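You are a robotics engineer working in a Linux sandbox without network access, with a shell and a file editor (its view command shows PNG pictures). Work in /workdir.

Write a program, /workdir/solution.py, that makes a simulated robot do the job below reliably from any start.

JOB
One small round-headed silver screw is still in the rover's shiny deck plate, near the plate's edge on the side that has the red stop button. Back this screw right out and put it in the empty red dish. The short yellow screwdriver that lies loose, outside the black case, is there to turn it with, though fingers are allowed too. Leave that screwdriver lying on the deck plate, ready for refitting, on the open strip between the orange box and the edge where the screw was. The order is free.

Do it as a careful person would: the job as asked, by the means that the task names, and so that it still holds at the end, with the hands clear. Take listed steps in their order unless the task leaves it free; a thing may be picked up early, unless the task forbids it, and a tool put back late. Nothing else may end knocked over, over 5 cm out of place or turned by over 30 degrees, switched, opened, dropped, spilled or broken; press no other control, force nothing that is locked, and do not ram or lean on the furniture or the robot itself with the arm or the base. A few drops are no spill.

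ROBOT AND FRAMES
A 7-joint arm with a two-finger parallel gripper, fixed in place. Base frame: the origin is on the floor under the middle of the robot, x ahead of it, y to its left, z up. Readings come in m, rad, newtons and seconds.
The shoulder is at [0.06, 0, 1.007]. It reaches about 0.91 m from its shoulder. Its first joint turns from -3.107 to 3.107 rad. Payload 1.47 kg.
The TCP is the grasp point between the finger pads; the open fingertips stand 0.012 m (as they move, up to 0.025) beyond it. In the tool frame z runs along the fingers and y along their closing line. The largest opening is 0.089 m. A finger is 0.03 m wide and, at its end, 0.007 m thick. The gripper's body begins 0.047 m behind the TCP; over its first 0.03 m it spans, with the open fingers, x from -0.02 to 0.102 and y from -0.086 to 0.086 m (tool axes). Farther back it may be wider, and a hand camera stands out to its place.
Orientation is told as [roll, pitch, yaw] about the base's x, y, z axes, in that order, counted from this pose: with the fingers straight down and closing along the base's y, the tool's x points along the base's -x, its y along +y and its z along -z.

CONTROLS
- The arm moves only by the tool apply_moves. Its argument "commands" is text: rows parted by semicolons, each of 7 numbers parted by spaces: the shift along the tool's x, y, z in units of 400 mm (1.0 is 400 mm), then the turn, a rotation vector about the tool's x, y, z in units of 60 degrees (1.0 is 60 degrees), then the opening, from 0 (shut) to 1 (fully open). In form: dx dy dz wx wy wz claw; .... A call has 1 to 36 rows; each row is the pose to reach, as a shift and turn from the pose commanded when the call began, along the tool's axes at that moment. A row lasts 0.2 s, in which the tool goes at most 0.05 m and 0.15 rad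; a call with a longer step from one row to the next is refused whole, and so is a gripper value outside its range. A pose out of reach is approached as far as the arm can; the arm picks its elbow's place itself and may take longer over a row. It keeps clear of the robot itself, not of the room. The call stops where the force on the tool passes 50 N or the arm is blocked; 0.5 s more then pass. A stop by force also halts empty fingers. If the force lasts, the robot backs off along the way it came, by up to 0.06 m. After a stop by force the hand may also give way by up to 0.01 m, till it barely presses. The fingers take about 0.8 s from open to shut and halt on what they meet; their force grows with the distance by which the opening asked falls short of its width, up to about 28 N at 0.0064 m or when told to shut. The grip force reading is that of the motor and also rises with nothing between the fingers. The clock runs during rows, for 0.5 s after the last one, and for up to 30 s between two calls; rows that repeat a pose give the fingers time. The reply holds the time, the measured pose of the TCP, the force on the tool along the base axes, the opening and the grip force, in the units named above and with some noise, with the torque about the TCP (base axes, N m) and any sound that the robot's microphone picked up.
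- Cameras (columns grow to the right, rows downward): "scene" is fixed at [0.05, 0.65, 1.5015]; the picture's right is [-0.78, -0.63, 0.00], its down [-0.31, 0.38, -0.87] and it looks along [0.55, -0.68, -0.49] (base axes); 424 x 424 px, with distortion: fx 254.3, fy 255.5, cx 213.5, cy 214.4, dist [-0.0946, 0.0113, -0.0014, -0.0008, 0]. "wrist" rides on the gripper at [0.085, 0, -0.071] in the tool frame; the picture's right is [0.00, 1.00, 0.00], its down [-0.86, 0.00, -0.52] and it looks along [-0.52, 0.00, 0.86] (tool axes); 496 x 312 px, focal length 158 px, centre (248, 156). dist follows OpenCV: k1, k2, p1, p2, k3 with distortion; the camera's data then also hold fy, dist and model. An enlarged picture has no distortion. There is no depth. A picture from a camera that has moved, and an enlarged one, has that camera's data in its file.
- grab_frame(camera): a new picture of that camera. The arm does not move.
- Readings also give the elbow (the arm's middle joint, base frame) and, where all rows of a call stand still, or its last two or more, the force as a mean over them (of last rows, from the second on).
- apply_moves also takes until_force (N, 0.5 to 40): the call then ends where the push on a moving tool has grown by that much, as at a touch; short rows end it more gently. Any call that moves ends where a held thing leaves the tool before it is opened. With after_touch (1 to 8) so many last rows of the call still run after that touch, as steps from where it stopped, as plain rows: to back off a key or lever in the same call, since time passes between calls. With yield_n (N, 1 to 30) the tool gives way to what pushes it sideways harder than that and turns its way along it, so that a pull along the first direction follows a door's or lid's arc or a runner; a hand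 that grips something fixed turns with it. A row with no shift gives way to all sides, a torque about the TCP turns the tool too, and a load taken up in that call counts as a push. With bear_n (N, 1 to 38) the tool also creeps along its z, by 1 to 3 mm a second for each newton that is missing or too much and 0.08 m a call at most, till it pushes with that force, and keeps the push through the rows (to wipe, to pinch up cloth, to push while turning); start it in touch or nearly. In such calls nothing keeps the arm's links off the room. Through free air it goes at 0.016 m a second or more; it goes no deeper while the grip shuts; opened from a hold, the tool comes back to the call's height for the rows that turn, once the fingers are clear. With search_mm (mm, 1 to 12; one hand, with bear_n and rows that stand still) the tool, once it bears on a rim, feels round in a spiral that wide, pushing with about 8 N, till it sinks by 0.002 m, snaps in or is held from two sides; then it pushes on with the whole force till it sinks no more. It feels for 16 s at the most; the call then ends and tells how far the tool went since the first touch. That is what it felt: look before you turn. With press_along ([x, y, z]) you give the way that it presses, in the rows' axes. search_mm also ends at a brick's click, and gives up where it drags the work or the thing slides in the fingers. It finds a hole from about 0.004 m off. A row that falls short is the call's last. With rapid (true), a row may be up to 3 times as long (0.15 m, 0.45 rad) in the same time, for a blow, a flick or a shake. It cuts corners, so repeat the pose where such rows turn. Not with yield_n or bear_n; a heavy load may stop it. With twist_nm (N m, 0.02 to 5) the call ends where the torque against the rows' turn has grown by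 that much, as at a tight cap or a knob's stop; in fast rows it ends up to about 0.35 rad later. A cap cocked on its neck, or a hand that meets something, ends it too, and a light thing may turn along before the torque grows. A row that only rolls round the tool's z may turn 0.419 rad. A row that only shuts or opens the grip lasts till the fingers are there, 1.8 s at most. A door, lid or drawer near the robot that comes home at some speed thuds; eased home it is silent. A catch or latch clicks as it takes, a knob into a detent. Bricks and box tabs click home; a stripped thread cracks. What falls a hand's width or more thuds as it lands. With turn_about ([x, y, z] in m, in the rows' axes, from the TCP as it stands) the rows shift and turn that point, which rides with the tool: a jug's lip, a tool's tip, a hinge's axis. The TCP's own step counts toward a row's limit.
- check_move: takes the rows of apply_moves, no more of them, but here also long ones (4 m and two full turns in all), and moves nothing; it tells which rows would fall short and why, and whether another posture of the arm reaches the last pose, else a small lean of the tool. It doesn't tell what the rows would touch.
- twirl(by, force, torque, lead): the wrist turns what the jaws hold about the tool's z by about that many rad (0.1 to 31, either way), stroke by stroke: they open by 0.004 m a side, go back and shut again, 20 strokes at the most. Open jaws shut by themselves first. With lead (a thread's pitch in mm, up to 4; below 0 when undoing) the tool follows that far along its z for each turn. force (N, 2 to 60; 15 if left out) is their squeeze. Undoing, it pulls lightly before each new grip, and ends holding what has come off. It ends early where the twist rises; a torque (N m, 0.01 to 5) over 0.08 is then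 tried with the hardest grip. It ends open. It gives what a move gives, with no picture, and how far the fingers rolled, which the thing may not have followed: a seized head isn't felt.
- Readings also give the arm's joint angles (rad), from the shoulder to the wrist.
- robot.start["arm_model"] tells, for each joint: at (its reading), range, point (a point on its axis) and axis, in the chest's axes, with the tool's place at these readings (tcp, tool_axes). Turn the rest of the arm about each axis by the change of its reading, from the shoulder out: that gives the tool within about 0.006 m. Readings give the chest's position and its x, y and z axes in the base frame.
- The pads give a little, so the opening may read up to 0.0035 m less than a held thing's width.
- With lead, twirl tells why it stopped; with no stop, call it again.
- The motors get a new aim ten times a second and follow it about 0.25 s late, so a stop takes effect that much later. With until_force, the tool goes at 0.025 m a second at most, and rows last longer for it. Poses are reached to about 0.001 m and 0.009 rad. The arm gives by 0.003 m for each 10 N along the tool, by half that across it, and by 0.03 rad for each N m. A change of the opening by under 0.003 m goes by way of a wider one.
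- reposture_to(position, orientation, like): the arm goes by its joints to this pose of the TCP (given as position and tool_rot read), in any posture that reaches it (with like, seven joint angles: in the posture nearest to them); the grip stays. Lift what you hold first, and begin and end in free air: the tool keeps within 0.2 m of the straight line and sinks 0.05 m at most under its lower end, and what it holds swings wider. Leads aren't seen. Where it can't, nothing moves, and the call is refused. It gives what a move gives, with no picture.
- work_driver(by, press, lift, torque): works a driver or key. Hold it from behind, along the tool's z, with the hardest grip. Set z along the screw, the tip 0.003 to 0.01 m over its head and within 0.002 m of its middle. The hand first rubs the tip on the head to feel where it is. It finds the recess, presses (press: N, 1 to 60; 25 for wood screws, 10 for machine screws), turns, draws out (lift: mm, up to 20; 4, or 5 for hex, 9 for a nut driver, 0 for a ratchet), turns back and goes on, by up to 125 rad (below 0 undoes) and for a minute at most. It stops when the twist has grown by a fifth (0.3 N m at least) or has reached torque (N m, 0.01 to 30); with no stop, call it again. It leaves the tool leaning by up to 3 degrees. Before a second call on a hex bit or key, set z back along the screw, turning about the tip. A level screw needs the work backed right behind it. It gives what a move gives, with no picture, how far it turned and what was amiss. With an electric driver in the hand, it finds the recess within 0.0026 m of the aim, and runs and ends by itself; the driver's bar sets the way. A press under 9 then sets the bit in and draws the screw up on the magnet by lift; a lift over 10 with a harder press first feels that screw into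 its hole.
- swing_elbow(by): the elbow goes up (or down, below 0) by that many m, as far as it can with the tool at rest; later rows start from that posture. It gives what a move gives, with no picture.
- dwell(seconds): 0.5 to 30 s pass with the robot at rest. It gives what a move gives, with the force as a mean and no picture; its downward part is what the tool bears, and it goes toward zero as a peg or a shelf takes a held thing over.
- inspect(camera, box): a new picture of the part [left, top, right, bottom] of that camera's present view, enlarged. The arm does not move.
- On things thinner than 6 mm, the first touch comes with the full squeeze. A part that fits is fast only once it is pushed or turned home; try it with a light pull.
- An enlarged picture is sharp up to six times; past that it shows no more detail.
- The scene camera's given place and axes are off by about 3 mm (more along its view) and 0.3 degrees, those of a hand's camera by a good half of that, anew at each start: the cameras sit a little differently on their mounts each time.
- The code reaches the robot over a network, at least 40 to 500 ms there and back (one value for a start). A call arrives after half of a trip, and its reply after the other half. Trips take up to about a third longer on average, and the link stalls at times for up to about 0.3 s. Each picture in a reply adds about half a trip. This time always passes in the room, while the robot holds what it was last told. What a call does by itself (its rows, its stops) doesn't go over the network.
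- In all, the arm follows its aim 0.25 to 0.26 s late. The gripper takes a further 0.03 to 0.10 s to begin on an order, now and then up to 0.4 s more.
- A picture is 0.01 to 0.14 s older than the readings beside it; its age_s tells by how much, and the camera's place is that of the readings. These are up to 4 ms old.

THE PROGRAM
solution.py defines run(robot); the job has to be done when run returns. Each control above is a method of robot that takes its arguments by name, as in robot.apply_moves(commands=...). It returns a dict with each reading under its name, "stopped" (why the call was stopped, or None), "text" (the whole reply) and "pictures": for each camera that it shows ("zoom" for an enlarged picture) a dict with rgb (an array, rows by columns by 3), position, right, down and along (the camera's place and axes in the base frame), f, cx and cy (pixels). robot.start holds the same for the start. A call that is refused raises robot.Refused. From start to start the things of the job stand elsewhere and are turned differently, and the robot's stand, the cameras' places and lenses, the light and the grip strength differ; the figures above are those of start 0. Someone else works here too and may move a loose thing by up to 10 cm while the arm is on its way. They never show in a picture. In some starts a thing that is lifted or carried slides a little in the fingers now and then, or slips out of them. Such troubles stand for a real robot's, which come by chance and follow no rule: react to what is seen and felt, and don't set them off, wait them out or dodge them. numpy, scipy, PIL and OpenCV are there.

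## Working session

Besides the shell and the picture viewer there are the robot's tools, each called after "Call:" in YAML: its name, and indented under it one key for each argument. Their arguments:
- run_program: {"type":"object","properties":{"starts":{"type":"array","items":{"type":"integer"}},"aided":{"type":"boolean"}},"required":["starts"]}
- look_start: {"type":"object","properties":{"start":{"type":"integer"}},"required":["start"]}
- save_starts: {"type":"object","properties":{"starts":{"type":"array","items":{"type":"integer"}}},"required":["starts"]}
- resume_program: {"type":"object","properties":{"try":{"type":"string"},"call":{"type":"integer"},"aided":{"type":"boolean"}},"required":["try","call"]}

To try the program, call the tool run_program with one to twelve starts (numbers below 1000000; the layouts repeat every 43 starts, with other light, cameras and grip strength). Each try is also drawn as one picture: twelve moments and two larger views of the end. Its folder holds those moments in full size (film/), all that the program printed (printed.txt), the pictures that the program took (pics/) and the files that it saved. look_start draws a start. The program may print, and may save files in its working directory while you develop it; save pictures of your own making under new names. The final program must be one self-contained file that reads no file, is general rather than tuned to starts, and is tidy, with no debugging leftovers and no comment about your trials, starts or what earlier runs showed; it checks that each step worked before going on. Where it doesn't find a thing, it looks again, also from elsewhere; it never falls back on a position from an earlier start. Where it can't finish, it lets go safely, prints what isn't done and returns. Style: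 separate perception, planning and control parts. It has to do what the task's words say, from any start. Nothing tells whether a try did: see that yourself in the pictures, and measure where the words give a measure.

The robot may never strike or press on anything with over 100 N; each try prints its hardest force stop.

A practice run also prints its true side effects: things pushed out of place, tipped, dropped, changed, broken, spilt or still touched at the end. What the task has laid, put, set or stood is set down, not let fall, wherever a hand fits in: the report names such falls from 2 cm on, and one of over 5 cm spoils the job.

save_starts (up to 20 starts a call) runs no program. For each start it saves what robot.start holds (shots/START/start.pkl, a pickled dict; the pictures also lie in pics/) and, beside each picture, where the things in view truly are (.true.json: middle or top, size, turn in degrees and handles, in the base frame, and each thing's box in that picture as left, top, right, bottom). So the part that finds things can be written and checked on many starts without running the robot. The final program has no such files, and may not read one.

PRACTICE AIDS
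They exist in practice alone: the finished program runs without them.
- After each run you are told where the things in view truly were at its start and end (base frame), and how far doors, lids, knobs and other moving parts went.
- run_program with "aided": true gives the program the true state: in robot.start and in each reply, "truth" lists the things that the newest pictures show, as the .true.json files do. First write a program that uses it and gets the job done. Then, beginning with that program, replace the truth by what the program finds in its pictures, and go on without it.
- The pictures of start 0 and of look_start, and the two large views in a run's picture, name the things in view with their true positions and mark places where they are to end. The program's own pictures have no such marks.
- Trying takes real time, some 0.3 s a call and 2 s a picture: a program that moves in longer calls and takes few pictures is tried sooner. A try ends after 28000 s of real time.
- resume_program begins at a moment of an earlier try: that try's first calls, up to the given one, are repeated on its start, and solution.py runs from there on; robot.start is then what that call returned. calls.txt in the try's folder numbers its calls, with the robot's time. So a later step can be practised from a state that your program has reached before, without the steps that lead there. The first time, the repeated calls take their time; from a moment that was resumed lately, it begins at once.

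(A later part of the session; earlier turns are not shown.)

```bash
cd /workdir && cat src/p3_plan.py
```

```text
# ======================================================================================
# Planning
# ======================================================================================

STRAIGHT_ELBOW = 0.4
OPEN_AIR = np.array([-0.05, -0.36, 0.05])  # in the rover's frame: over the gap between the wheels


class Kinematics:
    """The arm's chain, for many postures at once."""

    def __init__(self, start):
        model = start["arm_model"]
        chest = Pose(np.array(start["chest position"]), np.array(start["chest axes"]).T)
        self.limits = np.array(model["range"])
        self.limits[3, 0] = STRAIGHT_ELBOW
        self.points = chest.out(model["point"])
        self.axes = unit(np.array(model["axis"]) @ chest.R.T)
        R, t = self.links(-np.array([model["at"]]))
        tool_axes = Rotation.from_matrix(chest.R @ np.array(model["tool_axes"]).T).as_matrix()
        self.home = Pose(R[0, 6] @ chest.out(model["tcp"]) + t[0, 6], R[0, 6] @ tool_axes)
        self.points = np.einsum("jab,jb->ja", R[0], self.points) + t[0]
        self.axes = np.einsum("jab,jb->ja", R[0], self.axes)

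    def links(self, q):
        """How each link is turned and shifted in the postures q."""
        R, t = np.empty((len(q), 7, 3, 3)), np.empty((len(q), 7, 3))
        last_R, last_t = np.eye(3)[None], np.zeros((1, 3))
        for j, (point, axis) in enumerate(zip(self.points, self.axes)):
            K = np.cross(np.eye(3), axis)
            step = np.eye(3) + np.sin(q[:, j, None, None]) * K + (1 - np.cos(q[:, j, None, None])) * (K @ K)
            last_t = last_t + (last_R @ (point - step @ point)[..., None])[..., 0]
            last_R = last_R @ step
            R[:, j], t[:, j] = last_R, last_t
        return R, t

    def tool(self, q):
        R, t = self.links(np.asarray(q, float)[None])
        return Pose(R[0, 6] @ self.home.p + t[0, 6], R[0, 6] @ self.home.R)

    def carry(self, q, points, link):
        """Where points that ride on the given links are in the postures q, and their Jacobians."""
        R, t = self.links(q)
        at = (R[:, link] @ points[..., None])[..., 0] + t[:, link]
        pivots = (R @ self.points[..., None])[..., 0] + t
        axes = (R @ self.axes[..., None])[..., 0]

        def jacobian(posture, point):
            moved = np.arange(7) <= link[point][..., None]
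            lever = at[posture, point][..., None, :] - pivots[posture]
            return np.cross(axes[posture], lever) * moved[..., None]

        return at, jacobian


class Space:
    """The room as the arm meets it, with the hand at one opening and with what it holds."""

    def __init__(self, kin, rover, width, dish=None, loose=None, held=None):
        self.kin, self.rover, self.dish, self.loose = kin, rover, dish, loose
        hand = hand_spheres(width) if held is None else np.r_[hand_spheres(width), held]
        told_from = kin.points[ARM_SPHERES[:, 1].astype(int)]
        self.centres = np.r_[told_from + ARM_SPHERES[:, 2:5], kin.home.out(hand[:, :3])]
        self.radii = np.r_[ARM_SPHERES[:, 5], hand[:, 3]]
        self.link = np.r_[ARM_SPHERES[:, 0].astype(int) - 1, np.full(len(hand), 6)]
        self.bulky = bulky = self.radii > 0.012
        apart = (self.link[None] - self.link[:, None] >= 3) & (self.link[None] >= 4) & bulky & bulky[:, None]
        camera = len(ARM_SPHERES) + np.argmax(hand_spheres(width)[:, 0])
        apart[self.link == 4, camera] = True
        self.pairs = np.array(np.nonzero(apart))

    def room(self, points, sphere):
        """Free room round the given spheres when they are at these points.

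        The table and the loose things are known more exactly than the rover, so the room
        toward them counts double.
        """
        radius = self.radii[sphere]
        exact = [points[:, 2] - TABLE_Z]
        if self.dish is not None:
            exact.append(dish_distance(self.dish.into(points)))
        if self.loose is not None:
            exact.append((np.linalg.norm(points[:, None] - self.loose[:, :3], axis=-1) - self.loose[:, 3]).min(1))
        rough = [rover_distance(self.rover.into(points)), rod_distance(points, STAND_RODS[1:]),
                 np.where(self.link[sphere] >= 3, rod_distance(points, STAND_RODS[:1]), 1.0)]
        return np.minimum(2 * (np.minimum.reduce(exact) - radius), np.minimum.reduce(rough) - radius)

    def gaps(self, at):
        """Free room round each sphere, and between the spheres that could meet each other."""
        room = self.room(at.reshape(-1, 3), np.tile(np.arange(at.shape[1]), len(at))).reshape(len(at), -1)
        a, b = self.pairs
        return room, np.linalg.norm(at[:, a] - at[:, b], axis=-1) - self.radii[a] - self.radii[b]

    def clearance(self, q, bulky_only=False):
        """The least free room in each of the postures q, if asked for without the slim fingertips."""
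        room, between = self.gaps(self.kin.carry(np.atleast_2d(q), self.centres, self.link)[0])
        return np.minimum(room[:, self.bulky | (not bulky_only)].min(1), between.min(1))

    def hand_crowding(self, tool, margin):
        """How badly the hand alone falls short of the margin at this pose."""
        hand = np.flatnonzero(self.link == 6)
        room = self.room(tool.out(self.kin.home.into(self.centres[hand])), hand)
        return (np.maximum(margin[hand] - room, 0) ** 2).sum()

    def repulsion(self, q, margin):
        """Cost of coming nearer than the margin to anything: value, gradient, curvature."""
        at, jacobian = self.kin.carry(q, self.centres, self.link)
        room, between = self.gaps(at)
        margin = np.broadcast_to(margin, room.shape)
        i, s = np.nonzero(room < margin)
        slope = np.stack([self.room(at[i, s] + 1e-4 * e, s) - room[i, s] for e in np.eye(3)], axis=1) / 1e-4
        k, pair = np.nonzero(between < 0.03)
        a, b = self.pairs[:, pair]
        rows = np.r_[(jacobian(i, s) @ slope[..., None])[..., 0],
                     ((jacobian(k, a) - jacobian(k, b)) @ unit(at[k, a] - at[k, b])[..., None])[..., 0]]
        have, want = np.r_[room[i, s], between[k, pair]], np.r_[margin[i, s], np.full(len(k), 0.03)]
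        tight = np.minimum(have - np.minimum(want / 2, 0.015), 0)
        short, rows = have - want + 3 * tight, rows * (1 + 3 * (tight < 0))[:, None]
        who = np.r_[i, k]
        cost, grad, curve = np.zeros(len(q)), np.zeros((len(q), 7)), np.zeros((len(q), 7, 7))
        np.add.at(cost, who, short ** 2)
        np.add.at(grad, who, rows * short[:, None])
        np.add.at(curve, who, rows[:, :, None] * rows[:, None, :])
        return cost, grad, curve

    def near_limits(self, q):
        """Cost of coming near the ends of the joints' ranges: value, gradient, curvature."""
        low, high = self.kin.limits.T
        over = 0.06 * (np.maximum(q - high + 0.35, 0) + np.minimum(q - low - 0.35, 0))
        return (over ** 2).sum(1), 0.06 * over, 0.06 ** 2 * (over != 0)[:, :, None] * np.eye(7)

    def within_limits(self, q):
        return np.clip(q, self.kin.limits[:, 0] + 0.08, self.kin.limits[:, 1] - 0.08)

    def margins(self, bulky, slim):
        return np.where(self.bulky, bulky, slim)

    def arm_margins(self):
        """Margins for a search in which the pose of the hand is given."""
        return np.where(self.link < 6, 0.035, -1)


@dataclass
class Aims:
    """Points of the tool frame that should be at given places, for each of several variants."""
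    points: np.ndarray    # variant, aim, xyz
    targets: np.ndarray   # variant, aim, xyz
    weights: np.ndarray   # aim, xyz

    @classmethod
    def of(cls, *variants):
        """Each variant is a list of (tool point, target, weight)."""
        return cls(np.array([[aim[0] for aim in v] for v in variants], float),
                   np.array([[aim[1] for aim in v] for v in variants], float),
                   np.array([np.ones(3) * aim[2] for aim in variants[0]]))

    @classmethod
    def poses(cls, *poses):
        corners = 0.1 * np.r_[np.zeros((1, 3)), np.eye(3)]
        return cls.of(*[[(c, pose.out(c), 8.0) for c in corners] for pose in poses])


@dataclass
class Posture:
    q: np.ndarray
    variant: int
    cost: float


def likely_postures(kin, toward, count, rng):
    """Random postures that reach toward a place, to start a search from."""
    bearing = np.arctan2(*(toward - kin.points[0])[1::-1])
    return np.c_[bearing + rng.normal(0, 0.6, count), rng.uniform(-0.6, 1.6, count),
                 rng.normal(0, 0.9, count), rng.uniform(0.5, 2.8, count), rng.uniform(-3, 3, count),
                 rng.uniform(-1.6, 2.6, count), rng.uniform(-3, 3, count)]


def find_postures(space, aims, now, margin, seeds=160, stay=0.004):
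    """Postures that meet the aims and keep the margin as well as they can, the best first.

    Damped Gauss-Newton from many seeds; the worse ones are dropped on the way. With no seeds,
    each variant is searched from the present posture alone.
    """
    kin, variants = space.kin, len(aims.points)
    points = kin.home.out(aims.points)
    on_hand = np.full(points.shape[1], 6)
    q = np.r_[np.tile(now, (variants, 1)),
              likely_postures(kin, aims.targets[0, 0], seeds, np.random.default_rng(0))]
    q, variant = space.within_limits(q), np.arange(len(q)) % variants

    def weigh(q, variant, with_room):
        at, jacobian = kin.carry(q, points[variant], on_hand)
        miss = ((at - aims.targets[variant]) * aims.weights).reshape(len(q), -1)
        J = jacobian(np.arange(len(q))[:, None], np.arange(len(on_hand))[None])
        J = (J.swapaxes(2, 3) * aims.weights[..., None]).reshape(len(q), -1, 7)
        terms = [((miss ** 2).sum(1), (miss[:, None] @ J)[:, 0], J.swapaxes(1, 2) @ J),
                 (stay ** 2 * ((q - now) ** 2).sum(1), stay ** 2 * (q - now), stay ** 2 * np.eye(7)),
                 space.near_limits(q)]
        if with_room:
            terms.append(space.repulsion(q, margin))
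        return [sum(part) for part in zip(*terms)]

    for rounds, with_room, share in ((20, False, 1.0), (8, True, 0.5), (12, True, 0.5), (30, True, 1.0)):
        damping, state = np.full(len(q), 0.02), weigh(q, variant, with_room)
        for _ in range(rounds):
            step = -np.linalg.solve(state[2] + damping[:, None, None] * np.eye(7), state[1][..., None])[..., 0]
            trial = space.within_limits(q + step / np.maximum(1, np.abs(step).max(1, keepdims=True) / 0.5))
            tried = weigh(trial, variant, with_room)
            better = tried[0] < state[0]
            for kept, new in zip([q, *state], [trial, *tried]):
                kept[better] = new[better]
            damping = np.maximum(damping * np.where(better, 0.35, 5.0), 1e-6)
        best = np.argsort(state[0])[:max(int(len(q) * share), 24 if seeds else variants)]
        q, variant, cost = q[best], variant[best], state[0][best]
    found = []
    for posture in map(Posture, q, variant, cost):
        if all(f.variant != posture.variant or np.abs(f.q - posture.q).max() > 0.3 for f in found):
            found.append(posture)
    return found


def between(a, b, step=0.015):
    """Closely spaced postures on the straight way from a to b."""
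    return np.linspace(a, b, 2 + int(np.abs(b - a).max() / step))


def free_room(space, postures):
    """The least free room of each sphere (and pair of spheres) over the postures."""
    return np.concatenate(space.gaps(space.kin.carry(postures, space.centres, space.link)[0]), axis=1).min(0)


def relax_path(space, corners, count=36):
    """A smooth path that starts out through the corners and is pushed away from the obstacles."""
    run = np.r_[0, np.cumsum(np.linalg.norm(np.diff(corners, axis=0), axis=1) + 1e-6)]
    path = np.stack([np.interp(np.linspace(0, run[-1], count), run, c) for c in corners.T], axis=1)
    inner, taut = count - 2, 0.03
    bend = np.kron(taut * (2 * np.eye(inner) - np.eye(inner, k=1) - np.eye(inner, k=-1)), np.eye(7))

    def weigh(path):
        cost, grad, curve = map(sum, zip(space.repulsion(path[1:-1], 0.045), space.near_limits(path[1:-1])))
        blocks = (np.eye(inner)[:, None, :, None] * curve[:, :, None, :]).reshape(bend.shape)
        return (cost.sum() + taut * (np.diff(path, axis=0) ** 2).sum(),
                (grad - taut * np.diff(path, 2, axis=0)).ravel(), blocks + bend)

    damping, state = 0.01, weigh(path)
    for _ in range(40):
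        trial = path.copy()
        trial[1:-1] -= np.linalg.solve(state[2] + damping * np.eye(len(bend)), state[1]).reshape(-1, 7)
        trial[1:-1] = space.within_limits(trial[1:-1])
        tried = weigh(trial)
        damping *= 0.4 if tried[0] < state[0] else 5.0
        if tried[0] < state[0]:
            settled, path, state = tried[0] > 0.999 * state[0], trial, tried
            if settled:
                break
    return path


def shorten(space, path):
    """The few postures of a path between which the arm may go straight and keep nearly its room."""
    stops, here = [], 0
    while here < len(path) - 1:
        ahead = here + 1
        for far in range(len(path) - 1, here + 1, -1):
            if np.abs(path[far] - path[here]).max() > 1.3:
                continue
            way = between(path[here], path[far], 0.03)
            heights = space.kin.carry(way, space.kin.home.p[None], np.array([6]))[0][:, 0, 2]
            wanted = np.minimum(free_room(space, path[here:far + 1]) - 0.002, 0.028)
            if heights.min() > min(heights[0], heights[-1]) - 0.03 and (free_room(space, way) >= wanted).all():
                ahead = far
                break
        stops.append(path[ahead])
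        here = ahead
    return stops


def back_out(space, q):
    """Postures that lead step by step from q out to where the whole arm has ample room."""
    way = [q]
    for _ in range(10):
        if space.clearance(way[-1]) > 0.035:
            break
        tool = space.kin.tool(way[-1])
        step = 0.03 * unit(unit(space.rover.out(OPEN_AIR) - tool.p) - tool.R[:, 2])
        aims = Aims.of([(np.zeros(3), tool.p + step, 1.0)])
        way.append(find_postures(space, aims, way[-1], 0.04, seeds=0, stay=0.06)[0].q)
    return way


def plan_path(space, now, goal, detours=5):
    """Postures to go through from now to the goal, or None if no clear way is found."""
    ends = free_room(space, np.array([now, goal]))
    if np.abs(goal - now).max() < 1.3:
        if (free_room(space, between(now, goal)) >= np.minimum(ends - 0.001, 0.028)).all():
            return [goal]
    out, back = back_out(space, now), back_out(space, goal)[::-1]
    a, b = out[-1], back[0]
    rng = np.random.default_rng(0)
    vias = space.within_limits(a + rng.uniform(0.2, 0.8, (300, 1)) * (b - a) + rng.normal(0, 0.5, (300, 7)))
    vias = vias[space.clearance(vias) > 0.04][:60]
    crowding = [space.repulsion(np.r_[np.linspace(a, v, 8), np.linspace(v, b, 8)], 0.03)[0].sum() for v in vias]
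    for via in [(a + b) / 2, *vias[np.argsort(crowding)[:detours].astype(int)]]:
        path = relax_path(space, np.array([*out, via, *back]))
        way = np.concatenate([between(*leg) for leg in zip(path, path[1:])])
        if (free_room(space, way) >= np.minimum(ends - 0.004, np.clip(ends.min() - 0.004, 0.005, 0.012))).all():
            return shorten(space, path)
    return None


def posture_near(space, tool, q):
    """The posture for this pose of the tool that is nearest to q and keeps room round the arm."""
    return find_postures(space, Aims.poses(tool), q, space.arm_margins(), seeds=0, stay=0.01)[0].q


def reaches(space, q, tool):
    at = space.kin.tool(q)
    return np.linalg.norm(at.p - tool.p) < 0.002 and np.abs(at.R - tool.R).max() < 0.02


def plan_look(space, now, eye, target, offset=0.25):
    """Postures that bring the hand's camera near to eye, with the target in plain sight."""
    sight = unit(EYE.R[:, 2] - offset * EYE.R[:, 1])
    aims = Aims.of([(EYE.p, eye, 0.5), (EYE.p + np.linalg.norm(target - eye) * sight, target, 1.0)])
    found = find_postures(space, aims, now, 0.045, seeds=60, stay=0.008)
    return [f.q for f in found if space.clearance(f.q) > 0.025][:4]


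STROKE, SCREW_GRIP, SCREW_HOVER = 1.2, 0.0185, 0.06
SCREW_IN_HAND = np.array([[0, 0, SCREW_GRIP + z, r] for z, r in ((0.004, 0.0045), (0.012, 0.003), (0.019, 0.003))])


def plan_strokes(space, now, top):
    """Ways to undo the screw in strokes that touch nothing: (posture over it, axes for the grip).

    Both are for the beginning of a stroke. At the end of the arm's reach the hand leans a little.
    """
    up, margin = space.rover.R[:, 2], space.margins(0.025, -1)

    def aims(height, *axes):
        return Aims.of(*[[(height * EZ, top, 8.0), ((height - 0.1) * EZ, top + 0.1 * up, 3.0),
                          (height * EZ + 0.1 * EX, top + 0.1 * R[:, 0], 0.5)] for R in axes])

    sides = [axes_from(-up, space.rover.R @ side) for side in ring(1, 0, 36)]
    crowding = [max(space.hand_crowding(Pose(top + SCREW_GRIP * up, R @ turn(EZ, roll)), margin)
                    for roll in np.linspace(-0.5, 0.5, 9) * STROKE) for R in sides]
    roomy = np.argsort(crowding)[:10]
    sweep = np.outer(np.linspace(0.5, -0.5, 13) * STROKE, np.eye(7)[6])
    found = find_postures(space, aims(0.03, *[sides[k] for k in roomy]), now, space.arm_margins(), seeds=200)
    ways = []
    for f in sorted(found, key=lambda f: f.cost + 4 * crowding[roomy[f.variant]]):
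        spare = space.kin.limits[6, 1] - abs(f.q[6]) - STROKE / 2
        if len(ways) < 4 and spare > 0.3 and space.clearance(f.q + sweep, bulky_only=True).min() > 0.004:
            R = space.kin.tool(f.q + sweep[0]).R
            over = find_postures(space, aims(SCREW_HOVER, R), f.q + sweep[0], space.arm_margins(), 0, 0.01)[0].q
            ways.append((over, R))
    return ways


def drop_aims(dish, height, firmness):
    """The screw's middle at this height in the dish; the jaws side by side, so that it falls free."""
    middle, target = np.array([0, 0, SCREW_GRIP + SCREW_LENGTH / 2]), dish.out([0, 0, height])
    return Aims.of([(middle, target, [0.6, 0.6, firmness]), (middle + 0.1 * EY, target, [0, 0, 0.15]),
                    (middle - 0.1 * EZ, target + 0.1 * EZ, 0.08)])


def screw_over_dish(space, q):
    """How far the held screw's middle is from the dish's axis, and how high over its floor."""
    x, y, z = space.dish.into(space.kin.tool(q).out([0, 0, SCREW_GRIP + SCREW_LENGTH / 2]))
    return np.hypot(x, y), z - DISH_FLOOR


def plan_hover(space, now, seeds):
    """Postures that hold the screw just over the rim's height, inside the rim."""
    found = find_postures(space, drop_aims(space.dish, 0.052, 1.5), now, space.margins(0.028, 0.014), seeds)
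    return [f.q for f in found if screw_over_dish(space, f.q)[0] < DISH_FOOT - 0.004
            and screw_over_dish(space, f.q)[1] < 0.065 and abs(space.kin.tool(f.q).R[2, 1]) < 0.6
            and space.clearance(f.q) > 0.004 and space.clearance(f.q, bulky_only=True) > 0.012][:6]


def plan_lowering(space, now):
    """The posture near now that brings the screw as low into the dish as the room allows."""
    best = now
    for height in (0.042, 0.034, 0.026, 0.017):
        q = find_postures(space, drop_aims(space.dish, height, 3.0), best, space.margins(0.02, 0.008), 0, 0.02)[0].q
        way = between(now, q)
        if (screw_over_dish(space, q)[0] > DISH_FOOT - 0.006 or space.clearance(way).min() < 0.003
                or space.clearance(way, bulky_only=True).min() < min(0.012, space.clearance(now, True)[0] - 0.001)):
            break
        best = q
    return best


DRIVER_OPENING, RELEASE_OPENING, APPROACH = 0.036, 0.030, 0.05


def hand_on_driver(driver, facing, rake, lean):
    """The tool's pose for a grip across the handle, the fingertips just clear of the ground.

    facing: 1 with the camera toward the tip, -1 toward the butt. rake turns the hand about the
    closing line, lean about the screwdriver's axis.
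    """
    R = turn(EX, lean) @ axes_from(-EZ, facing * EX) @ turn(EY, rake)
    corners = np.array([[x, y, 0] for x in (-0.013, 0.013) for y in (-0.022, 0.022)])
    depth = (HANDLE_RADIUS - 0.002 + (corners @ R[2]).min()) / -R[2, 2]
    return Pose(driver.out(-0.004 * EX - R[:, 2] * (FINGER_REACH - max(depth, 0.003))), driver.R @ R)


def laying_poses(rover, held):
    """Poses of the tool that lay the held screwdriver along the strip, each with a cost."""
    options = []
    for heading, x in ((np.pi, 0.010), (0.0, -0.075)):
        for y in (-0.008, -0.016, -0.024):
            lying = Pose(rover.out([x, y, HANDLE_RADIUS]), rover.R @ turn(EZ, heading))
            for lean in np.radians([-24, -16, -8, 0, 8, 16, 24]):
                R = lying.R @ turn(EX, lean) @ held.R.T
                tilt = np.arcsin(R[:, 1] @ rover.R[:, 2])
                options.append((Pose(lying.p - R @ held.p, R), (0.04 * tilt) ** 2 + (0.3 * (y + 0.008)) ** 2))
    return options


def ranked_by_room(space, options, margin):
    """Options (pose, cost) with the hand's lack of room added to the cost, the best first."""
    return sorted(((pose, cost + space.hand_crowding(pose, margin)) for pose, cost in options), key=lambda o: o[1])


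def plan_approach(space, now, options, away):
    """Pairs (posture, pose): from the posture, the tool goes straight in to the pose."""
    pairs = []
    aims = Aims.poses(*[pose for pose, _ in options])
    for f in find_postures(space, aims, now, space.arm_margins(), seeds=40 * len(options)):
        pose, cost = options[f.variant]
        if reaches(space, f.q, pose) and space.clearance(f.q, bulky_only=True) > 0.006:
            pairs.append((f.cost + cost, f.q, pose))
    approaches = []
    for _, q, pose in sorted(pairs, key=lambda pair: pair[0])[:4]:
        before = posture_near(space, pose.shifted(away(pose)), q)
        if space.clearance(between(before, q), bulky_only=True).min() > 0.004:
            approaches.append((before, pose))
    return approaches


def relative(outer, inner):
    return Pose(outer.into(inner.p), outer.R.T @ inner.R)


def plan_pick(space, now, driver):
    """Approaches to grips on the screwdriver with which it can also be laid on the strip."""
    margin = space.margins(0.022, 0.002)
    options = []
    for facing in (1, -1):
        for rake in np.radians([0, 15, -15, 30, -30, 42, -42]):
            held = relative(hand_on_driver(driver, facing, rake, 0), driver)
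            laying = ranked_by_room(space, laying_poses(space.rover, held), margin)[0][1]
            options += [(hand_on_driver(driver, facing, rake, lean), laying + (0.015 * rake) ** 2 + (0.05 * lean) ** 2)
                        for lean in np.radians([0, 9, -9])]
    options = ranked_by_room(space, options, margin)
    for some in (options[:4], options[4:12]):
        approaches = plan_approach(space, now, some, lambda pose: -APPROACH * pose.R[:, 2])
        if approaches:
            return approaches
    return []


def plan_laying(space, now, held):
    """Approaches to poses that lay the held screwdriver on the strip."""
    margin = space.margins(0.022, 0.0)
    options = ranked_by_room(space, laying_poses(space.rover, held), margin)[:6]
    return plan_approach(space, now, options, lambda pose: space.rover.R @ [0, -0.012, 0.03])
```

```bash
cd /workdir && cat src/p4_control.py; cat dev/dbg.py
```

```text
# ======================================================================================
# Control
# ======================================================================================

TABLE = Pose(TABLE_Z * EZ, np.eye(3))
SCREW_OPENING = 0.02


class Trouble(Exception):
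    """A step did not work."""


class Arm:
    """The robot's controls in terms of poses, with the latest readings."""

    def __init__(self, robot):
        self.robot, self.kin, self.opening = robot, Kinematics(robot.start), FULL_OPENING
        self.note(robot.start)

    def note(self, reply, aimed=None):
        self.q, self.width = np.array(reply["joint angles"]), reply["width"]
        self.force = np.array(reply.get("mean force", reply["wrist_force"]))
        self.stopped = reply["stopped"]
        self.at = Pose(np.array(reply["position"]),
                       Rotation.from_euler("xyz", reply["tool_rot"]).as_matrix() @ FINGERS_DOWN)
        self.aimed = self.at if self.stopped or aimed is None else aimed

    def follow(self, rows, **options):
        """Run rows of (pose, opening). True if they ran to their end."""
        lines = []
        for pose, opening in rows:
            step = relative(self.aimed, pose)
            numbers = np.r_[step.p / 0.4, Rotation.from_matrix(step.R).as_rotvec() / (np.pi / 3), opening / FULL_OPENING]
            lines.append(" ".join(f"{n:.6f}" for n in numbers))
        self.note(self.robot.apply_moves(commands="; ".join(lines), **options), rows[-1][0])
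        self.opening = rows[-1][1]
        return not self.stopped

    def glide(self, pose, step=0.015, hold=0, **options):
        """Go straight to a pose near by. True if nothing stopped the hand."""
        start, change = self.aimed, relative(self.aimed, pose)
        spin = Rotation.from_matrix(change.R).as_rotvec()
        count = int(min(30, 1 + max(np.linalg.norm(change.p) / step, np.linalg.norm(spin) / 0.13)))
        rows = [(Pose(start.out(t * change.p), start.R @ Rotation.from_rotvec(t * spin).as_matrix()), self.opening)
                for t in np.linspace(0, 1, count + 1)[1:]]
        return self.follow(rows + rows[-1:] * hold, **options)

    def settle(self, pose):
        """Go to a pose in free air, and take out what the arm's give has left over."""
        self.glide(pose)
        self.aimed = self.at
        self.glide(pose, hold=2)

    def grip(self, opening):
        self.follow([(self.aimed, opening)] * 3)

    def swing(self, q, halvings=2):
        """Go straight by the joints to the posture q."""
        pose = self.kin.tool(q)
        try:
            reply = self.robot.reposture_to(
                position=pose.p.tolist(), like=q.tolist(),
                orientation=Rotation.from_matrix(pose.R @ FINGERS_DOWN).as_euler("xyz").tolist())
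        except self.robot.Refused as refusal:
            if not halvings:
                raise Trouble(f"the arm refused a move ({refusal})")
            self.swing((self.q + q) / 2, halvings - 1)
            return self.swing(q, halvings - 1)
        self.note(reply, pose)
        if self.stopped:
            raise Trouble(f"the arm was stopped ({self.stopped})")

    def hand(self):
        spheres = hand_spheres(self.width)
        return np.c_[self.at.out(spheres[:, :3]), spheres[:, 3]]

    def look(self, camera="wrist"):
        return View(self.robot.grab_frame(camera=camera)["pictures"][camera], self.hand())

    def look_closely(self, point, span):
        """An enlarged picture from the hand's camera that shows about this span round a point."""
        lens = self.robot.start["pictures"]["wrist"]
        size = np.array(lens["rgb"].shape[1::-1], float)
        local = EYE.into(self.at.into(point))
        half = size / 2 * np.clip(lens["f"] * span / local[2] / size[1], 1 / 6, 0.9)
        middle = np.clip([lens["cx"], lens["cy"]] + lens["f"] * local[:2] / max(local[2], 0.01), half, size - half)
        reply = self.robot.inspect(camera="wrist", box=np.r_[middle - half, middle + half].tolist())
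        return View(reply["pictures"]["zoom"], self.hand())


class Job:
    """The steps of the job, with what is known of the things so far."""

    def __init__(self, robot):
        self.arm = Arm(robot)
        self.start_views = [View(robot.start["pictures"][name], self.arm.hand()) for name in ("wrist", "scene")]
        self.rover = self.dish = self.driver = self.held = None

    # ---- moving ----

    def space(self, width=None, with_driver=True):
        loose = driver_spheres(self.driver) if with_driver and self.driver is not None else None
        return Space(self.arm.kin, self.rover, width or max(self.arm.width, 0.01), self.dish, loose, self.held)

    def travel(self, space, goals, changed=lambda: False):
        """Go to the first of the goal postures that has a clear way, and return its index.

        changed is asked after each leg; if it says yes, the move is broken off and None returned.
        """
        for index, goal in enumerate(goals):
            stops = plan_path(space, self.arm.q, goal)
            if stops is None:
                continue
            for q in stops:
                self.arm.swing(q)
                if changed() or np.abs(self.arm.q - q).max() > 0.3:
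                    return None
            return index
        raise Trouble("no clear way for the arm")

    def look_from(self, eye, target):
        """Aim the hand's camera; both places are told in the rover's frame. True if it got there."""
        space = self.space()
        goals = plan_look(space, self.arm.q, self.rover.out(eye), self.rover.out(target))
        try:
            return self.travel(space, goals) is not None
        except Trouble:
            return False

    # ---- the rover ----

    def find_rover(self):
        arm, views = self.arm, self.start_views
        for roll in (0.8, -1.6, 0):
            self.rover, score = see_rover(views, arm.kin.points[0])
            if score > 0.4:
                break
            if not roll:
                raise Trouble("the rover was not found")
            arm.glide(Pose(arm.aimed.p + 0.05 * EZ, arm.aimed.R @ turn(EZ, roll * -np.sign(arm.q[6]))))
            views = [arm.look(), arm.look("scene")]
        arm.grip(SCREW_OPENING)
        for eye in ([0.06, -0.14, 0.25], [0.0, -0.17, 0.24], [0.12, -0.12, 0.28]):
            if self.look_from(eye, BUTTON):
                view = arm.look_closely(self.rover.out(BUTTON), 0.16)
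                ray = see_button(view, self.rover)
                if ray is not None:
                    break
        else:
            raise Trouble("the stop button was not found")
        button = self.rover.out(BUTTON)
        self.rover = self.rover.shifted(view.on_plane(ray, button) - button)
        self.rover = rover_through(self.find_screw(), view.eye.p, ray)

    def find_screw(self):
        """The top of the screw's head, from sightings that agree."""
        sightings, near = [], Pose(self.rover.out(SCREW_TOP), self.rover.R)
        for eye in ([-0.01, -0.13, 0.21], [-0.13, -0.13, 0.21], [-0.07, -0.17, 0.2], [-0.03, -0.1, 0.25],
                    [-0.12, -0.1, 0.25]):
            if not self.look_from(eye, SCREW_TOP):
                continue
            view = self.arm.look_closely(near.p, 0.06)
            sighting = view.eye.p, see_screw_heads(view, near, 0.022)
            for earlier in sightings:
                top = match_screw(earlier, sighting, self.rover)
                if top is not None:
                    return top
            sightings.append(sighting)
        raise Trouble("the screw was not found")

    # ---- the screw ----

    def line_up_on_screw(self):
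        """Bring the hand over the screw. Returns the tool's poses for the first grip and over it."""
        arm, up = self.arm, self.rover.R[:, 2]
        top = self.rover.out(SCREW_TOP)
        space = self.space(SCREW_OPENING)
        ways = plan_strokes(space, arm.q, top)
        taken = self.travel(space, [q for q, _ in ways])
        if taken is None:
            raise Trouble("the arm did not get over the screw")
        hover, R = arm.aimed, ways[taken][1]
        points, tools = [], []
        for roll in (-STROKE, 0):
            arm.glide(Pose(hover.p, hover.R @ turn(EZ, roll)), hold=1)
            view = arm.look_closely(top, 0.03)
            heads = see_screw_heads(view, Pose(top, self.rover.R), 0.007)
            if heads:
                points.append(view.on_plane(heads[0][0], top, up))
                tools.append(arm.at)
        if len(points) == 2:
            top = axis_from_turned_sightings(points, tools, up)
        arm.grip(0.0)

        def over(height):
            return Pose(top - height * R[:, 2], R)

        arm.settle(over(FINGER_REACH + 0.006))
        if arm.glide(over(FINGER_REACH - 0.007), step=0.0007, until_force=2.5):
            raise Trouble("the fingertips did not meet the screw")
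        top = top + up * (np.dot(arm.at.p - top, up) - SHUT_REACH)
        arm.glide(over(FINGER_REACH + 0.003))
        arm.grip(SCREW_OPENING)
        self.rover = self.rover.shifted(top - self.rover.out(SCREW_TOP))
        return over(SCREW_GRIP), hover

    def unscrew(self):
        """Turn the screw with the fingers, stroke by stroke, till a light pull lifts it out."""
        grip, hover = self.line_up_on_screw()
        arm, up = self.arm, self.rover.R[:, 2]
        arm.settle(grip.shifted(0.0095 * up))
        if not arm.glide(grip, step=0.002, until_force=5):
            raise Trouble("the fingers met something beside the screw")
        arm.grip(SCREW_OPENING)
        rest = arm.force

        def turned(share, lift):
            return Pose(grip.p + lift * up, grip.R @ turn(EZ, -share * STROKE))

        def holds_back():
            if abs(arm.width - SCREW_HEAD) > 0.002:
                raise Trouble("the fingers are not on the screw's head")
            print("DBG", (arm.force - rest).round(2), arm.width, grip.into(arm.at.p).round(4), arm.q.round(2))
            return abs(np.dot(arm.force - rest, up)) > 0.8

        for _ in range(60):
            stroke = [(turned(t, 0.0015 * t), 0.0) for t in (0, 0, 1 / 3, 2 / 3, 1, 1, 1, 1)]
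            if not arm.follow(stroke):
                raise Trouble("a stroke was stopped")
            if not holds_back():
                arm.glide(turned(1, 0.004), hold=3)
                if not holds_back():
                    arm.glide(turned(1, 0.014), step=0.004)
                    arm.glide(Pose(hover.p, hover.R @ turn(EZ, -STROKE)))
                    if arm.width < SCREW_HEAD - 0.003:
                        raise Trouble("the fingers came off the screw")
                    self.held = SCREW_IN_HAND
                    return
            grip = grip.shifted(0.0008 * STROKE / (2 * np.pi) * up)
            arm.follow([(turned(t, 0), SCREW_OPENING) for t in (1, 1, 1, 2 / 3, 1 / 3, 0)])
        raise Trouble("the screw did not come free")

    # ---- the dish ----

    def dish_moved(self, view):
        """Take in what a view shows of the dish. True if it is not where it was thought to be."""
        seen = see_dish(view, self.rover)
        if seen is None:
            return False
        dish, share = seen
        nearness = share / max(np.linalg.norm(dish.p - view.eye.p), 0.15)
        shift = 1.0 if self.dish is None else np.linalg.norm(dish.p - self.dish.p)
        print("DBG dish", self.rover.into(dish.p), round(share, 2), round(nearness, 2), round(shift, 4))
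        if shift > 0.004 + 0.012 / nearness:
            self.dish = dish
            return True
        return False

    def find_dish(self):
        for eye, target in DISH_LOOKS:
            if self.look_from(eye, target):
                self.dish = None
                if self.dish_moved(self.arm.look()):
                    return
        raise Trouble("the dish was not found")

    def check_held(self, width):
        if self.arm.width < width:
            self.held = None
            raise Trouble("it slipped out of the fingers")

    def put_screw_in_dish(self):
        arm = self.arm

        def changed():
            self.check_held(0.002)
            return np.linalg.norm(arm.at.p - self.dish.p) < 0.3 and self.dish_moved(arm.look())

        near = False
        for _ in range(8):
            space = self.space(SCREW_OPENING)
            goals = (plan_hover(space, arm.q, 0) if near else []) or plan_hover(space, arm.q, 320)
            if self.travel(space, goals, changed) is not None:
                break
            near = np.linalg.norm(arm.at.p - self.dish.p) < 0.15
        else:
            raise Trouble("the hand did not get over the dish")
        hover = arm.aimed
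        if not arm.glide(arm.kin.tool(plan_lowering(space, arm.q)), step=0.004, until_force=3):
            arm.glide(arm.aimed.shifted(0.003 * EZ))
        print("DBG drop", screw_over_dish(space, arm.q), arm.stopped)
        arm.grip(SCREW_OPENING - 0.002)
        self.held = None
        arm.glide(hover)
        arm.look_closely(self.dish.p, 0.14)

    # ---- the screwdriver ----

    def driver_in(self, view):
        return see_driver(view, view.past_rover(self.rover, TABLE_Z + 2 * HANDLE_RADIUS), TABLE)

    def find_driver(self):
        for eye, target in DISH_LOOKS:
            if self.look_from(eye, target):
                self.driver = self.driver_in(self.arm.look())
                if self.driver is not None:
                    return
        raise Trouble("the screwdriver was not found")

    def driver_moved(self):
        """Look at the screwdriver on the table. True if it is not where it was thought to be."""
        distance = np.linalg.norm(self.arm.at.p - self.driver.p)
        if distance > 0.2:
            return False
        seen = self.driver_in(self.arm.look())
        if seen is None:
            return False
        change = relative(self.driver, seen)
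        print("DBG driver", change.p, change.R[1, 0])
        self.driver = seen
        return np.linalg.norm(change.p) > 0.008 or change.R[0, 0] < np.cos(0.1)

    def pick_driver(self):
        """Grip the screwdriver and lift it. Returns its pose in the tool's frame."""
        arm = self.arm
        for _ in range(6):
            planned = self.driver
            approaches = plan_pick(self.space(DRIVER_OPENING, with_driver=False), arm.q, planned)
            taken = self.travel(self.space(DRIVER_OPENING), [q for q, _ in approaches], self.driver_moved)
            if taken is not None:
                break
        else:
            raise Trouble("the hand did not get over the screwdriver")
        grip = relative(planned, approaches[taken][1])
        grip = Pose(self.driver.out(grip.p), self.driver.R @ grip.R)
        arm.grip(DRIVER_OPENING)
        arm.settle(grip.shifted(-0.03 * grip.R[:, 2]))
        if not arm.glide(grip, step=0.004, until_force=4):
            print("DBG touch at pick", grip.into(arm.at.p))
            arm.glide(arm.aimed.shifted(0.0015 * EZ))
        arm.grip(0.0)
        held = relative(arm.at, self.driver)
        held.p[1] = 0
        print("DBG picked", arm.width, held.p)
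        self.held, self.driver = driver_spheres(held), None
        arm.glide(arm.aimed.shifted(-0.03 * grip.R[:, 2] + 0.01 * EZ), step=0.008)
        self.check_held(0.012)
        return held

    def lay_driver(self, held):
        arm, up = self.arm, self.rover.R[:, 2]
        space = self.space(RELEASE_OPENING)
        approaches = plan_laying(space, arm.q, held)
        taken = self.travel(space, [q for q, _ in approaches], lambda: self.check_held(0.012))
        if taken is None:
            raise Trouble("the hand did not get over the deck")
        before, pose = arm.aimed, approaches[taken][1]
        arm.look()
        if arm.glide(pose.shifted(0.012 * up), step=0.005, until_force=3):
            arm.glide(pose.shifted(-0.006 * up), step=0.001, until_force=2)
        print("DBG laid", arm.stopped, self.rover.R.T @ (arm.at.p - pose.p), self.rover.R.T @ pose.R[:, 2])
        arm.glide(arm.aimed.shifted(0.001 * up))
        arm.grip(RELEASE_OPENING)
        self.held = None
        arm.glide(arm.aimed.shifted(-0.025 * pose.R[:, 2]), step=0.005)
        arm.look()

    def withdraw(self):
        self.look_from([-0.02, -0.16, 0.24], [-0.02, -0.01, 0.0])
        self.arm.look_closely(self.rover.p, 0.2)


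SHUT_REACH = 0.024
DISH_LOOKS = (([-0.05, -0.33, -0.03], [-0.05, -0.14, -0.32]), ([-0.02, -0.27, -0.14], [-0.12, 0.0, -0.32]),
              ([-0.08, -0.27, -0.14], [0.08, -0.05, -0.31]))


def run(robot):
    job = Job(robot)
    job.find_rover()
    for view in job.start_views[::-1]:
        job.dish_moved(view)
        job.driver = job.driver_in(view) or job.driver
    if job.dish is None:
        job.find_dish()
    job.unscrew()
    try:
        job.put_screw_in_dish()
    except Trouble as trouble:
        print("Not done:", trouble)
        return
    if job.driver is None:
        job.find_driver()
    job.lay_driver(job.pick_driver())
    job.withdraw()


# ---- development only ----
np.set_printoptions(precision=4, suppress=True, linewidth=200)
_run = run
def run(robot):
    import time, traceback, builtins
    global print
    logf=open('log.txt','w')
    def print(*a,**k):
        builtins.print(*a,file=logf,flush=True,**k)
        t=str(a[0]) if a else ''
        if not t.startswith(('  ','>>','<<','DBG')): builtins.print(*a,**k)
    class Spy:
        def __init__(s): s.start=robot.start; s.Refused=robot.Refused; s.n=0; s.truth={}; s.rov=None; s.show(robot.start)
        def show(s,r):
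            out=[]
            for t in r.get('truth',[]):
                if t['name']=='rover deck' and s.rov is None:
                    s.rov=rover_pose(t['top'][0],t['top'][1],np.radians(t['yaw'])); s.rov.p[2]=t['top'][2]; s.yaw=t['yaw']
            for t in r.get('truth',[]):
                if t['name'] in('deck screw','red parts dish','short cross screwdriver','rover deck','computer mouse') and s.rov is not None:
                    c=np.array(t.get('centre',t.get('top'))); key=(tuple(c),t.get('yaw'),t.get('tilt'))
                    if s.truth.get(t['name'])!=key:
                        s.truth[t['name']]=key; out.append('%s %s yaw %.0f tilt %s'%(t['name'][:10],s.rov.into(c).round(3),(t['yaw']-s.yaw+180)%360-180,t.get('tilt')))
            if out: print('      TRUE',' | '.join(out))
        def __getattr__(s,name):
            f=getattr(robot,name)
            def g(**kw):
                try: r=f(**kw)
                except robot.Refused as e:
                    print('   REFUSED',name,e,np.round(kw.get('like',0),2)); raise
                s.n+=1
                if 'position' in r:
                    extra=''
                    if name=='reposture_to': dq=np.abs(np.array(r['joint angles'])-kw['like']).max(); extra='dq %.2f'%dq+(' like %s'%np.round(kw['like'],2) if dq>0.1 else '')
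                    p=np.array(r['position'])
                    if s.rov is not None: p=s.rov.into(p)
                    print('  #%d %s t=%.1f'%(s.n,name[:5],r['time']),p,'q',np.round(r['joint angles'],2),'F',r['wrist_force'],'w',r['width'],extra,(r['stopped'] or '')[:70], [x for x in r['text'].split('\n') if 'sound' in x or 'heard' in x or 'micro' in x] or '')
                else:
                    print('  #%d %s'%(s.n,name[:7]))
                s.show(r)
                return r
            return g
    for cls in (Job,):
      for nm in [n for n in vars(cls) if n[0]!='_' and callable(getattr(cls,n)) and n not in('space','travel','check_held','dish_moved','driver_moved','driver_in')]:
        def wrap(f,nm=nm):
            def g(self,*a,**k):
                print('>>',nm,*[x for x in a if isinstance(x,(list,tuple,str,float,int))]); r=f(self,*a,**k)
                if nm in('find_rover','line_up_on_screw'): print('<<',nm,'rover',self.rover.p,np.degrees(np.arctan2(self.rover.R[1,0],self.rover.R[0,0])),'screw top',self.rover.out(SCREW_TOP))
                return r
            return g
        if not hasattr(cls,'_wrapped'): setattr(cls,nm,wrap(getattr(cls,nm)))
      cls._wrapped=True
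    try: _run(Spy())
    except Exception: print('CRASH',traceback.format_exc())
```

```bash
cd /workdir && cat dev/load.py; echo ------; cat tmp/d.py; echo ------; cat tmp/h.py; echo -----; cat tmp/t.py; echo -----; cat dev/viz.py; echo ----; cat dev/over.py; ls runs runs/015* runs/016* runs/019*; cat tmp/a.txt
```

```text
import sys,json,pickle,glob,time,os
for _f in ('p1_model','p2_see','p3_plan','p4_control'):
    if os.path.exists(f'/workdir/src/{_f}.py'): exec(compile(open(f'/workdir/src/{_f}.py').read(),_f,'exec'))
np.set_printoptions(precision=4,suppress=True,linewidth=170)
sys.path.insert(0,'/workdir')
from mos import mosaic
def loadpic(f):
    d=json.load(open(f[:-4]+'.json')); p={k:(np.array(v,float) if isinstance(v,list) else v) for k,v in d.items()}
    p['rgb']=cv2.imread(f)[:,:,::-1].copy(); p['file']=f; return p
def pproj(pic,P):
    d=np.asarray(P,float)-pic['position']; z=d@pic['along']
    return np.stack([pic['cx']+pic['f']*(d@pic['right'])/z, pic['cy']+pic['f']*(d@pic['down'])/z],-1),z
STARTS=[s for s in sorted(int(x) for x in os.listdir('/workdir/shots')) if os.path.exists(f'/workdir/shots/{s}/start.pkl')]
def truth(s):
    th={}
    for c in ('scene','wrist'):
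        for t in json.load(open(f'/workdir/shots/{s}/pics/000_{c}.true.json'))['things']: th[t['name']]=t
    d=th['rover deck']; rov=rover_pose(d['top'][0],d['top'][1],np.radians(d['yaw'])); rov.p[2]=d['top'][2]
    D=th['red parts dish']; dish=Pose(np.array(D['centre'])-[0,0,0.0175],np.eye(3))
    S=th['short cross screwdriver']; R=turn(EZ,np.radians(S['yaw'])); drv=Pose(np.array(S['centre'])-0.045*R[:,0],R)
    return pickle.load(open(f'/workdir/shots/{s}/start.pkl','rb')),rov,dish,drv
def hand_at(r):
    P=Pose(np.array(r['position']),Rotation.from_euler('xyz',r['tool_rot']).as_matrix()@FINGERS_DOWN); h=hand_spheres(r['width']); return np.c_[P.out(h[:,:3]),h[:,3]]
def yaw_of(P): return np.degrees(np.arctan2(P.R[1,0],P.R[0,0]))
def dyaw(a,b): return (yaw_of(a)-yaw_of(b)+180)%360-180
def pic_hand(pic,width=0.02):
    E=Pose(pic['position'],np.stack([pic['right'],pic['down'],pic['along']],1)); R=E.R@EYE.R.T; P=Pose(E.p-R@EYE.p,R); h=hand_spheres(width); return np.c_[P.out(h[:,:3]),h[:,3]]
def view_of(f,width=0.02):
    p=loadpic(f); return View(p,pic_hand(p,width))
------
exec(open('dev/load.py').read())
def rep(fit,c):
    if fit is None: return 'None'
    m=fit.pose.out([0,0,0.0175]); return '%4.0fmm t%2.0f s%.2f e%.2f n%d'%(1000*np.linalg.norm((m-c)[:2]),np.degrees(np.arccos(fit.pose.R[2,2])),fit.in_sight,fit.error,fit.score)
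part=int(sys.argv[1])
for s in STARTS[part::2]:
    st,rov,dish,drv=truth(s); c=dish.p+[0,0,0.0175]; t=time.time(); o=[]
    for cam in('wrist','scene'): o.append(rep(see_dish([View(st['pictures'][cam],hand_at(st))],rov),c))
    print(s,' | '.join(o),'%.1fs'%(time.time()-t))
    fs=sorted(glob.glob(f'runs/01[569]_start{s}/pics/*wrist.png')); fs=[f for f in fs if '000_' not in f]
    if s not in(10,12,14): fs=fs[:4]
    o=[];V=[];t=time.time()
    for f in fs:
        v=view_of(f,0.01); r=see_dish([v],rov); o.append(rep(r,c))
        if s in(12,14) and r is not None: V.append(v); o[-1]+=' J '+rep(see_dish(V[-4:],rov),c)
    if o: print('     ',('\n      ' if s in(12,14) else ' | ').join(o),'%.1fs'%(time.time()-t))
------
exec(open('dev/load.py').read()); exec(open('dev/viz.py').read())
for s in STARTS:
    st,rov,dish,drv=truth(s); kin=Kinematics(st)
    print(s,'shoulder',rov.into(kin.points[0]).round(2),'dish',rov.into(dish.p).round(3),'drv',rov.into(drv.p).round(2),'%.0f'%dyaw(drv,rov))
ims=[]
for s in (2,3,10,11):
    st,rov,dish,drv=truth(s); kin=Kinematics(st); now=np.array(st['joint angles']); t=time.time()
    sp=Space(kin,rov,0.014,dish=dish,loose=driver_spheres(drv),held=SCREW_IN_HAND)
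    F=find_postures(sp,drop_aims(dish,0.05,1.5),now,sp.margins(0.028,0.014),1500,stay=0.001)
    print(s,'t',time.time()-t)
    for f in F[:8]:
        P=kin.tool(f.q); print('  ',f.q.round(2),'%.5f'%f.cost,np.round(screw_over_dish(sp,f.q),3),sp.clearance(f.q),sp.clearance(f.q,True),'z',(rov.R.T@P.R[:,2]).round(2),'camup %.2f jaw %.2f'%(P.R[2,0],P.R[2,1]))
    ims.append(draw3(sp,[F[0].q],S=480))
cv2.imwrite('tmp/m.png',np.concatenate(ims,0))
-----
exec(open('dev/load.py').read())
for s in (1,11,12,14,15,16,17,18,19):
    st,rov,dish,drv=truth(s); kin=Kinematics(st); now=np.array(st['joint angles']); t=time.time()
    sp=Space(kin,rov,0.02); S=plan_strokes(sp,now,rov.out(SCREW_TOP)); q=S[0]
    x=rov.R.T@kin.tool(q).R[:,0]
    print(s,'stroke',len(S),q.round(2),'yaw %.2f'%np.arctan2(x[0],-x[1]),'room',sp.clearance(q+np.outer(np.linspace(0,-1.2,13),np.eye(7)[6]),True).min().round(3),'path',len(plan_path(sp,now,q) or []),'t %.1f'%(time.time()-t)); t=time.time()
    sp=Space(kin,rov,0.018,dish=dish,loose=driver_spheres(drv),held=SCREW_IN_HAND); H=plan_hover(sp,q,300)
    for h in H:
        p=plan_path(sp,q,h)
        if p: 
            l=plan_lowering(sp,h); P=kin.tool(l); print('   dish',len(H),h.round(2),'legs',len(p),np.round(screw_over_dish(sp,h),3),'->',np.round(screw_over_dish(sp,l),3),'pitch %.0f camup %.2f'%(np.degrees(np.arcsin(-P.R[2,2])),P.R[2,0]),sp.clearance(l),sp.clearance(l,True),'t %.1f'%(time.time()-t)); break
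        print('   no path')
    else: print('   DISH FAILED',len(H))
    t=time.time(); sp=Space(kin,rov,DRIVER_OPENING,dish=dish); A=plan_pick(sp,now,drv)
    if not A: print('   PICK FAILED'); continue
    b,pose=A[0]; held=relative(pose,drv); print('   pick',len(A),b.round(2),'z in drv',drv.R.T@pose.R[:,2],'x',(drv.R.T@pose.R[:,0])[0].round(1),sp.clearance(posture_near(sp,pose,b),True),'legs',len(plan_path(sp,now,b) or []),'t %.1f'%(time.time()-t)); t=time.time()
    sp=Space(kin,rov,RELEASE_OPENING,dish=dish,held=driver_spheres(held)); A=plan_laying(sp,b,held)
    if not A: print('   LAY FAILED'); continue
    c,pose=A[0]; print('   lay',len(A),c.round(2),'z',rov.R.T@pose.R[:,2],'handle',rov.into(pose.out(held.p)),sp.clearance(posture_near(sp,pose,c),True),'legs',len(plan_path(sp,b,c) or []),'t %.1f'%(time.time()-t),flush=True)
-----
def draw3(sp,qs,S=620):
    out=[]
    for (a,b),rng in (((0,1),((-0.5,0.4),(-0.75,0.2))),((1,2),((-0.75,0.2),(-0.36,0.45))),((0,2),((-0.5,0.4),(-0.36,0.45)))):
        W,H=int((rng[0][1]-rng[0][0])*S),int((rng[1][1]-rng[1][0])*S); im=np.full((H,W,3),255,np.uint8)
        px=lambda p:(int((p[a]-rng[0][0])*S),int((rng[1][1]-p[b])*S))
        def hull(P,c): cv2.polylines(im,[cv2.convexHull(np.array([px(p) for p in P]))],True,c,1)
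        for B in ROVER_BOXES: cv2.rectangle(im,px(B[0::2]),px(B[1::2]),(150,150,150),1)
        for w in WHEELS[:2]: hull([w+p[[0,2,1]] for z in(-1,1) for p in ring(WHEEL_RADIUS,z*WHEEL_HALF_WIDTH)],(0,0,0))
        for g in ROVER_LEGS: hull([np.array([g[k],y,g[k+1]])+p[[0,2,1]] for k in(0,2) for y in g[4:6] for p in ring(g[6],0)],(90,90,90))
        for r in ROVER_RODS: cv2.line(im,px(r[:3]),px(r[3:6]),(180,180,180),int(2*r[6]*S))
        if sp.dish is not None: hull(sp.rover.into(sp.dish.out(np.r_[ring(DISH_RIM,DISH_HEIGHT),ring(DISH_FOOT,0)])),(0,0,255))
        if sp.loose is not None:
            for l in sp.loose: cv2.circle(im,px(sp.rover.into(l[:3])),int(l[3]*S),(0,200,200),-1)
            at,_=sp.kin.carry(np.array([q]),sp.centres,sp.link); room=sp.gaps(at)[0][0]
            for c,r,l,g in zip(sp.rover.into(at[0]),sp.radii,sp.link,room):
                cv2.circle(im,px(c),int(r*S),(255,0,255) if g<0.012 else (200,100,0) if l==6 else (0,160,0),1)
        out.append(im)
    H=max(i.shape[0] for i in out)
    return np.concatenate([np.pad(i,((0,H-i.shape[0]),(0,4),(0,0))) for i in out],1)
----
def wire():
    L=[]
    for B in ROVER_BOXES:
        c=[np.array([B[i],B[2+j],B[4+k]]) for i in(0,1) for j in(0,1) for k in(0,1)]
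        L+=[(np.linspace(c[a],c[b],12),(0,255,0)) for a in range(8) for b in range(a) if bin(a^b).count('1')==1]
    for w in WHEELS:
        for z in(-1,1):
            r=ring(WHEEL_RADIUS,z*WHEEL_HALF_WIDTH,36)[:,[0,2,1]]+w; L.append((np.r_[r,r[:1]],(255,255,0)))
    for g in ROVER_LEGS:
        for y in g[4:6]:
            for k in(0,2):
                r=ring(g[6],0,24)[:,[0,2,1]]+[g[k],y,g[k+1]]; L.append((np.r_[r,r[:1]],(255,0,255)))
    return L
def overlay(pic,rov,scale=2):
    im=cv2.resize(((pic['rgb'][:,:,::-1]/255.)**0.6*255).astype(np.uint8),None,fx=scale,fy=scale,interpolation=cv2.INTER_CUBIC)
    for P,c in wire():
        px,z=pproj(pic,rov.out(P)); px=(px+0.5)*scale
        for a,b,za,zb in zip(px,px[1:],z,z[1:]):
            if min(za,zb)>0.02 and max(abs(a).max(),abs(b).max())<5000: cv2.line(im,tuple(a.astype(int)),tuple(b.astype(int)),c,1,cv2.LINE_AA)
    return im
runs:
002_start1
003_start1
004_start1
005_start1
006_start1
007_start0
008_start11
009_start8
010_start8
011_start8
012_start8
013_start1
014_start1
015_start0
015_start15
015_start16
015_start17
015_start18
015_start3
015_start4
015_start5
015_start6
015_start7
015_start8
015_start9
016_start10
017_start10
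018_start10
019_start12
019_start14

runs/015_start0:
calls.txt
film
film.png
pics
printed.txt
solution.py

runs/015_start15:
calls.txt
film
film.png
pics
printed.txt
solution.py

runs/015_start16:
calls.txt
film
film.png
pics
printed.txt
solution.py

runs/015_start17:
calls.txt
film
film.png
pics
printed.txt
solution.py

runs/015_start18:
calls.txt
film
film.png
pics
printed.txt
solution.py

runs/015_start3:
calls.txt
film
film.png
pics
printed.txt
solution.py

runs/015_start4:
calls.txt
film
film.png
pics
printed.txt
solution.py

runs/015_start5:
calls.txt
film
film.png
pics
printed.txt
solution.py

runs/015_start6:
calls.txt
film
film.png
pics
printed.txt
solution.py

runs/015_start7:
calls.txt
film
film.png
pics
printed.txt
solution.py

runs/015_start8:
calls.txt
film
film.png
pics
printed.txt
solution.py

runs/015_start9:
calls.txt
film
film.png
pics
printed.txt
solution.py

runs/016_start10:
calls.txt
film
film.png
log.txt
pics
printed.txt
solution.py

runs/019_start12:
calls.txt
film
film.png
log.txt
pics
printed.txt
solution.py

runs/019_start14:
calls.txt
film
film.png
log.txt
pics
printed.txt
solution.py
Traceback (most recent call last):
  File "/workdir/tmp/d.py", line 8, in <module>
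    for cam in('wrist','scene'): o.append(rep(see_dish([View(st['pictures'][cam],hand_at(st))],rov),c))
                                              ~~~~~~~~^^^^^^^^^^^^^^^^^^^^^^^^^^^^^^^^^^^^^^^^^^^^^
  File "p2_see", line 279, in see_dish
  File "p2_see", line 241, in fit_dish
IndexError: arrays used as indices must be of integer (or boolean) type
```

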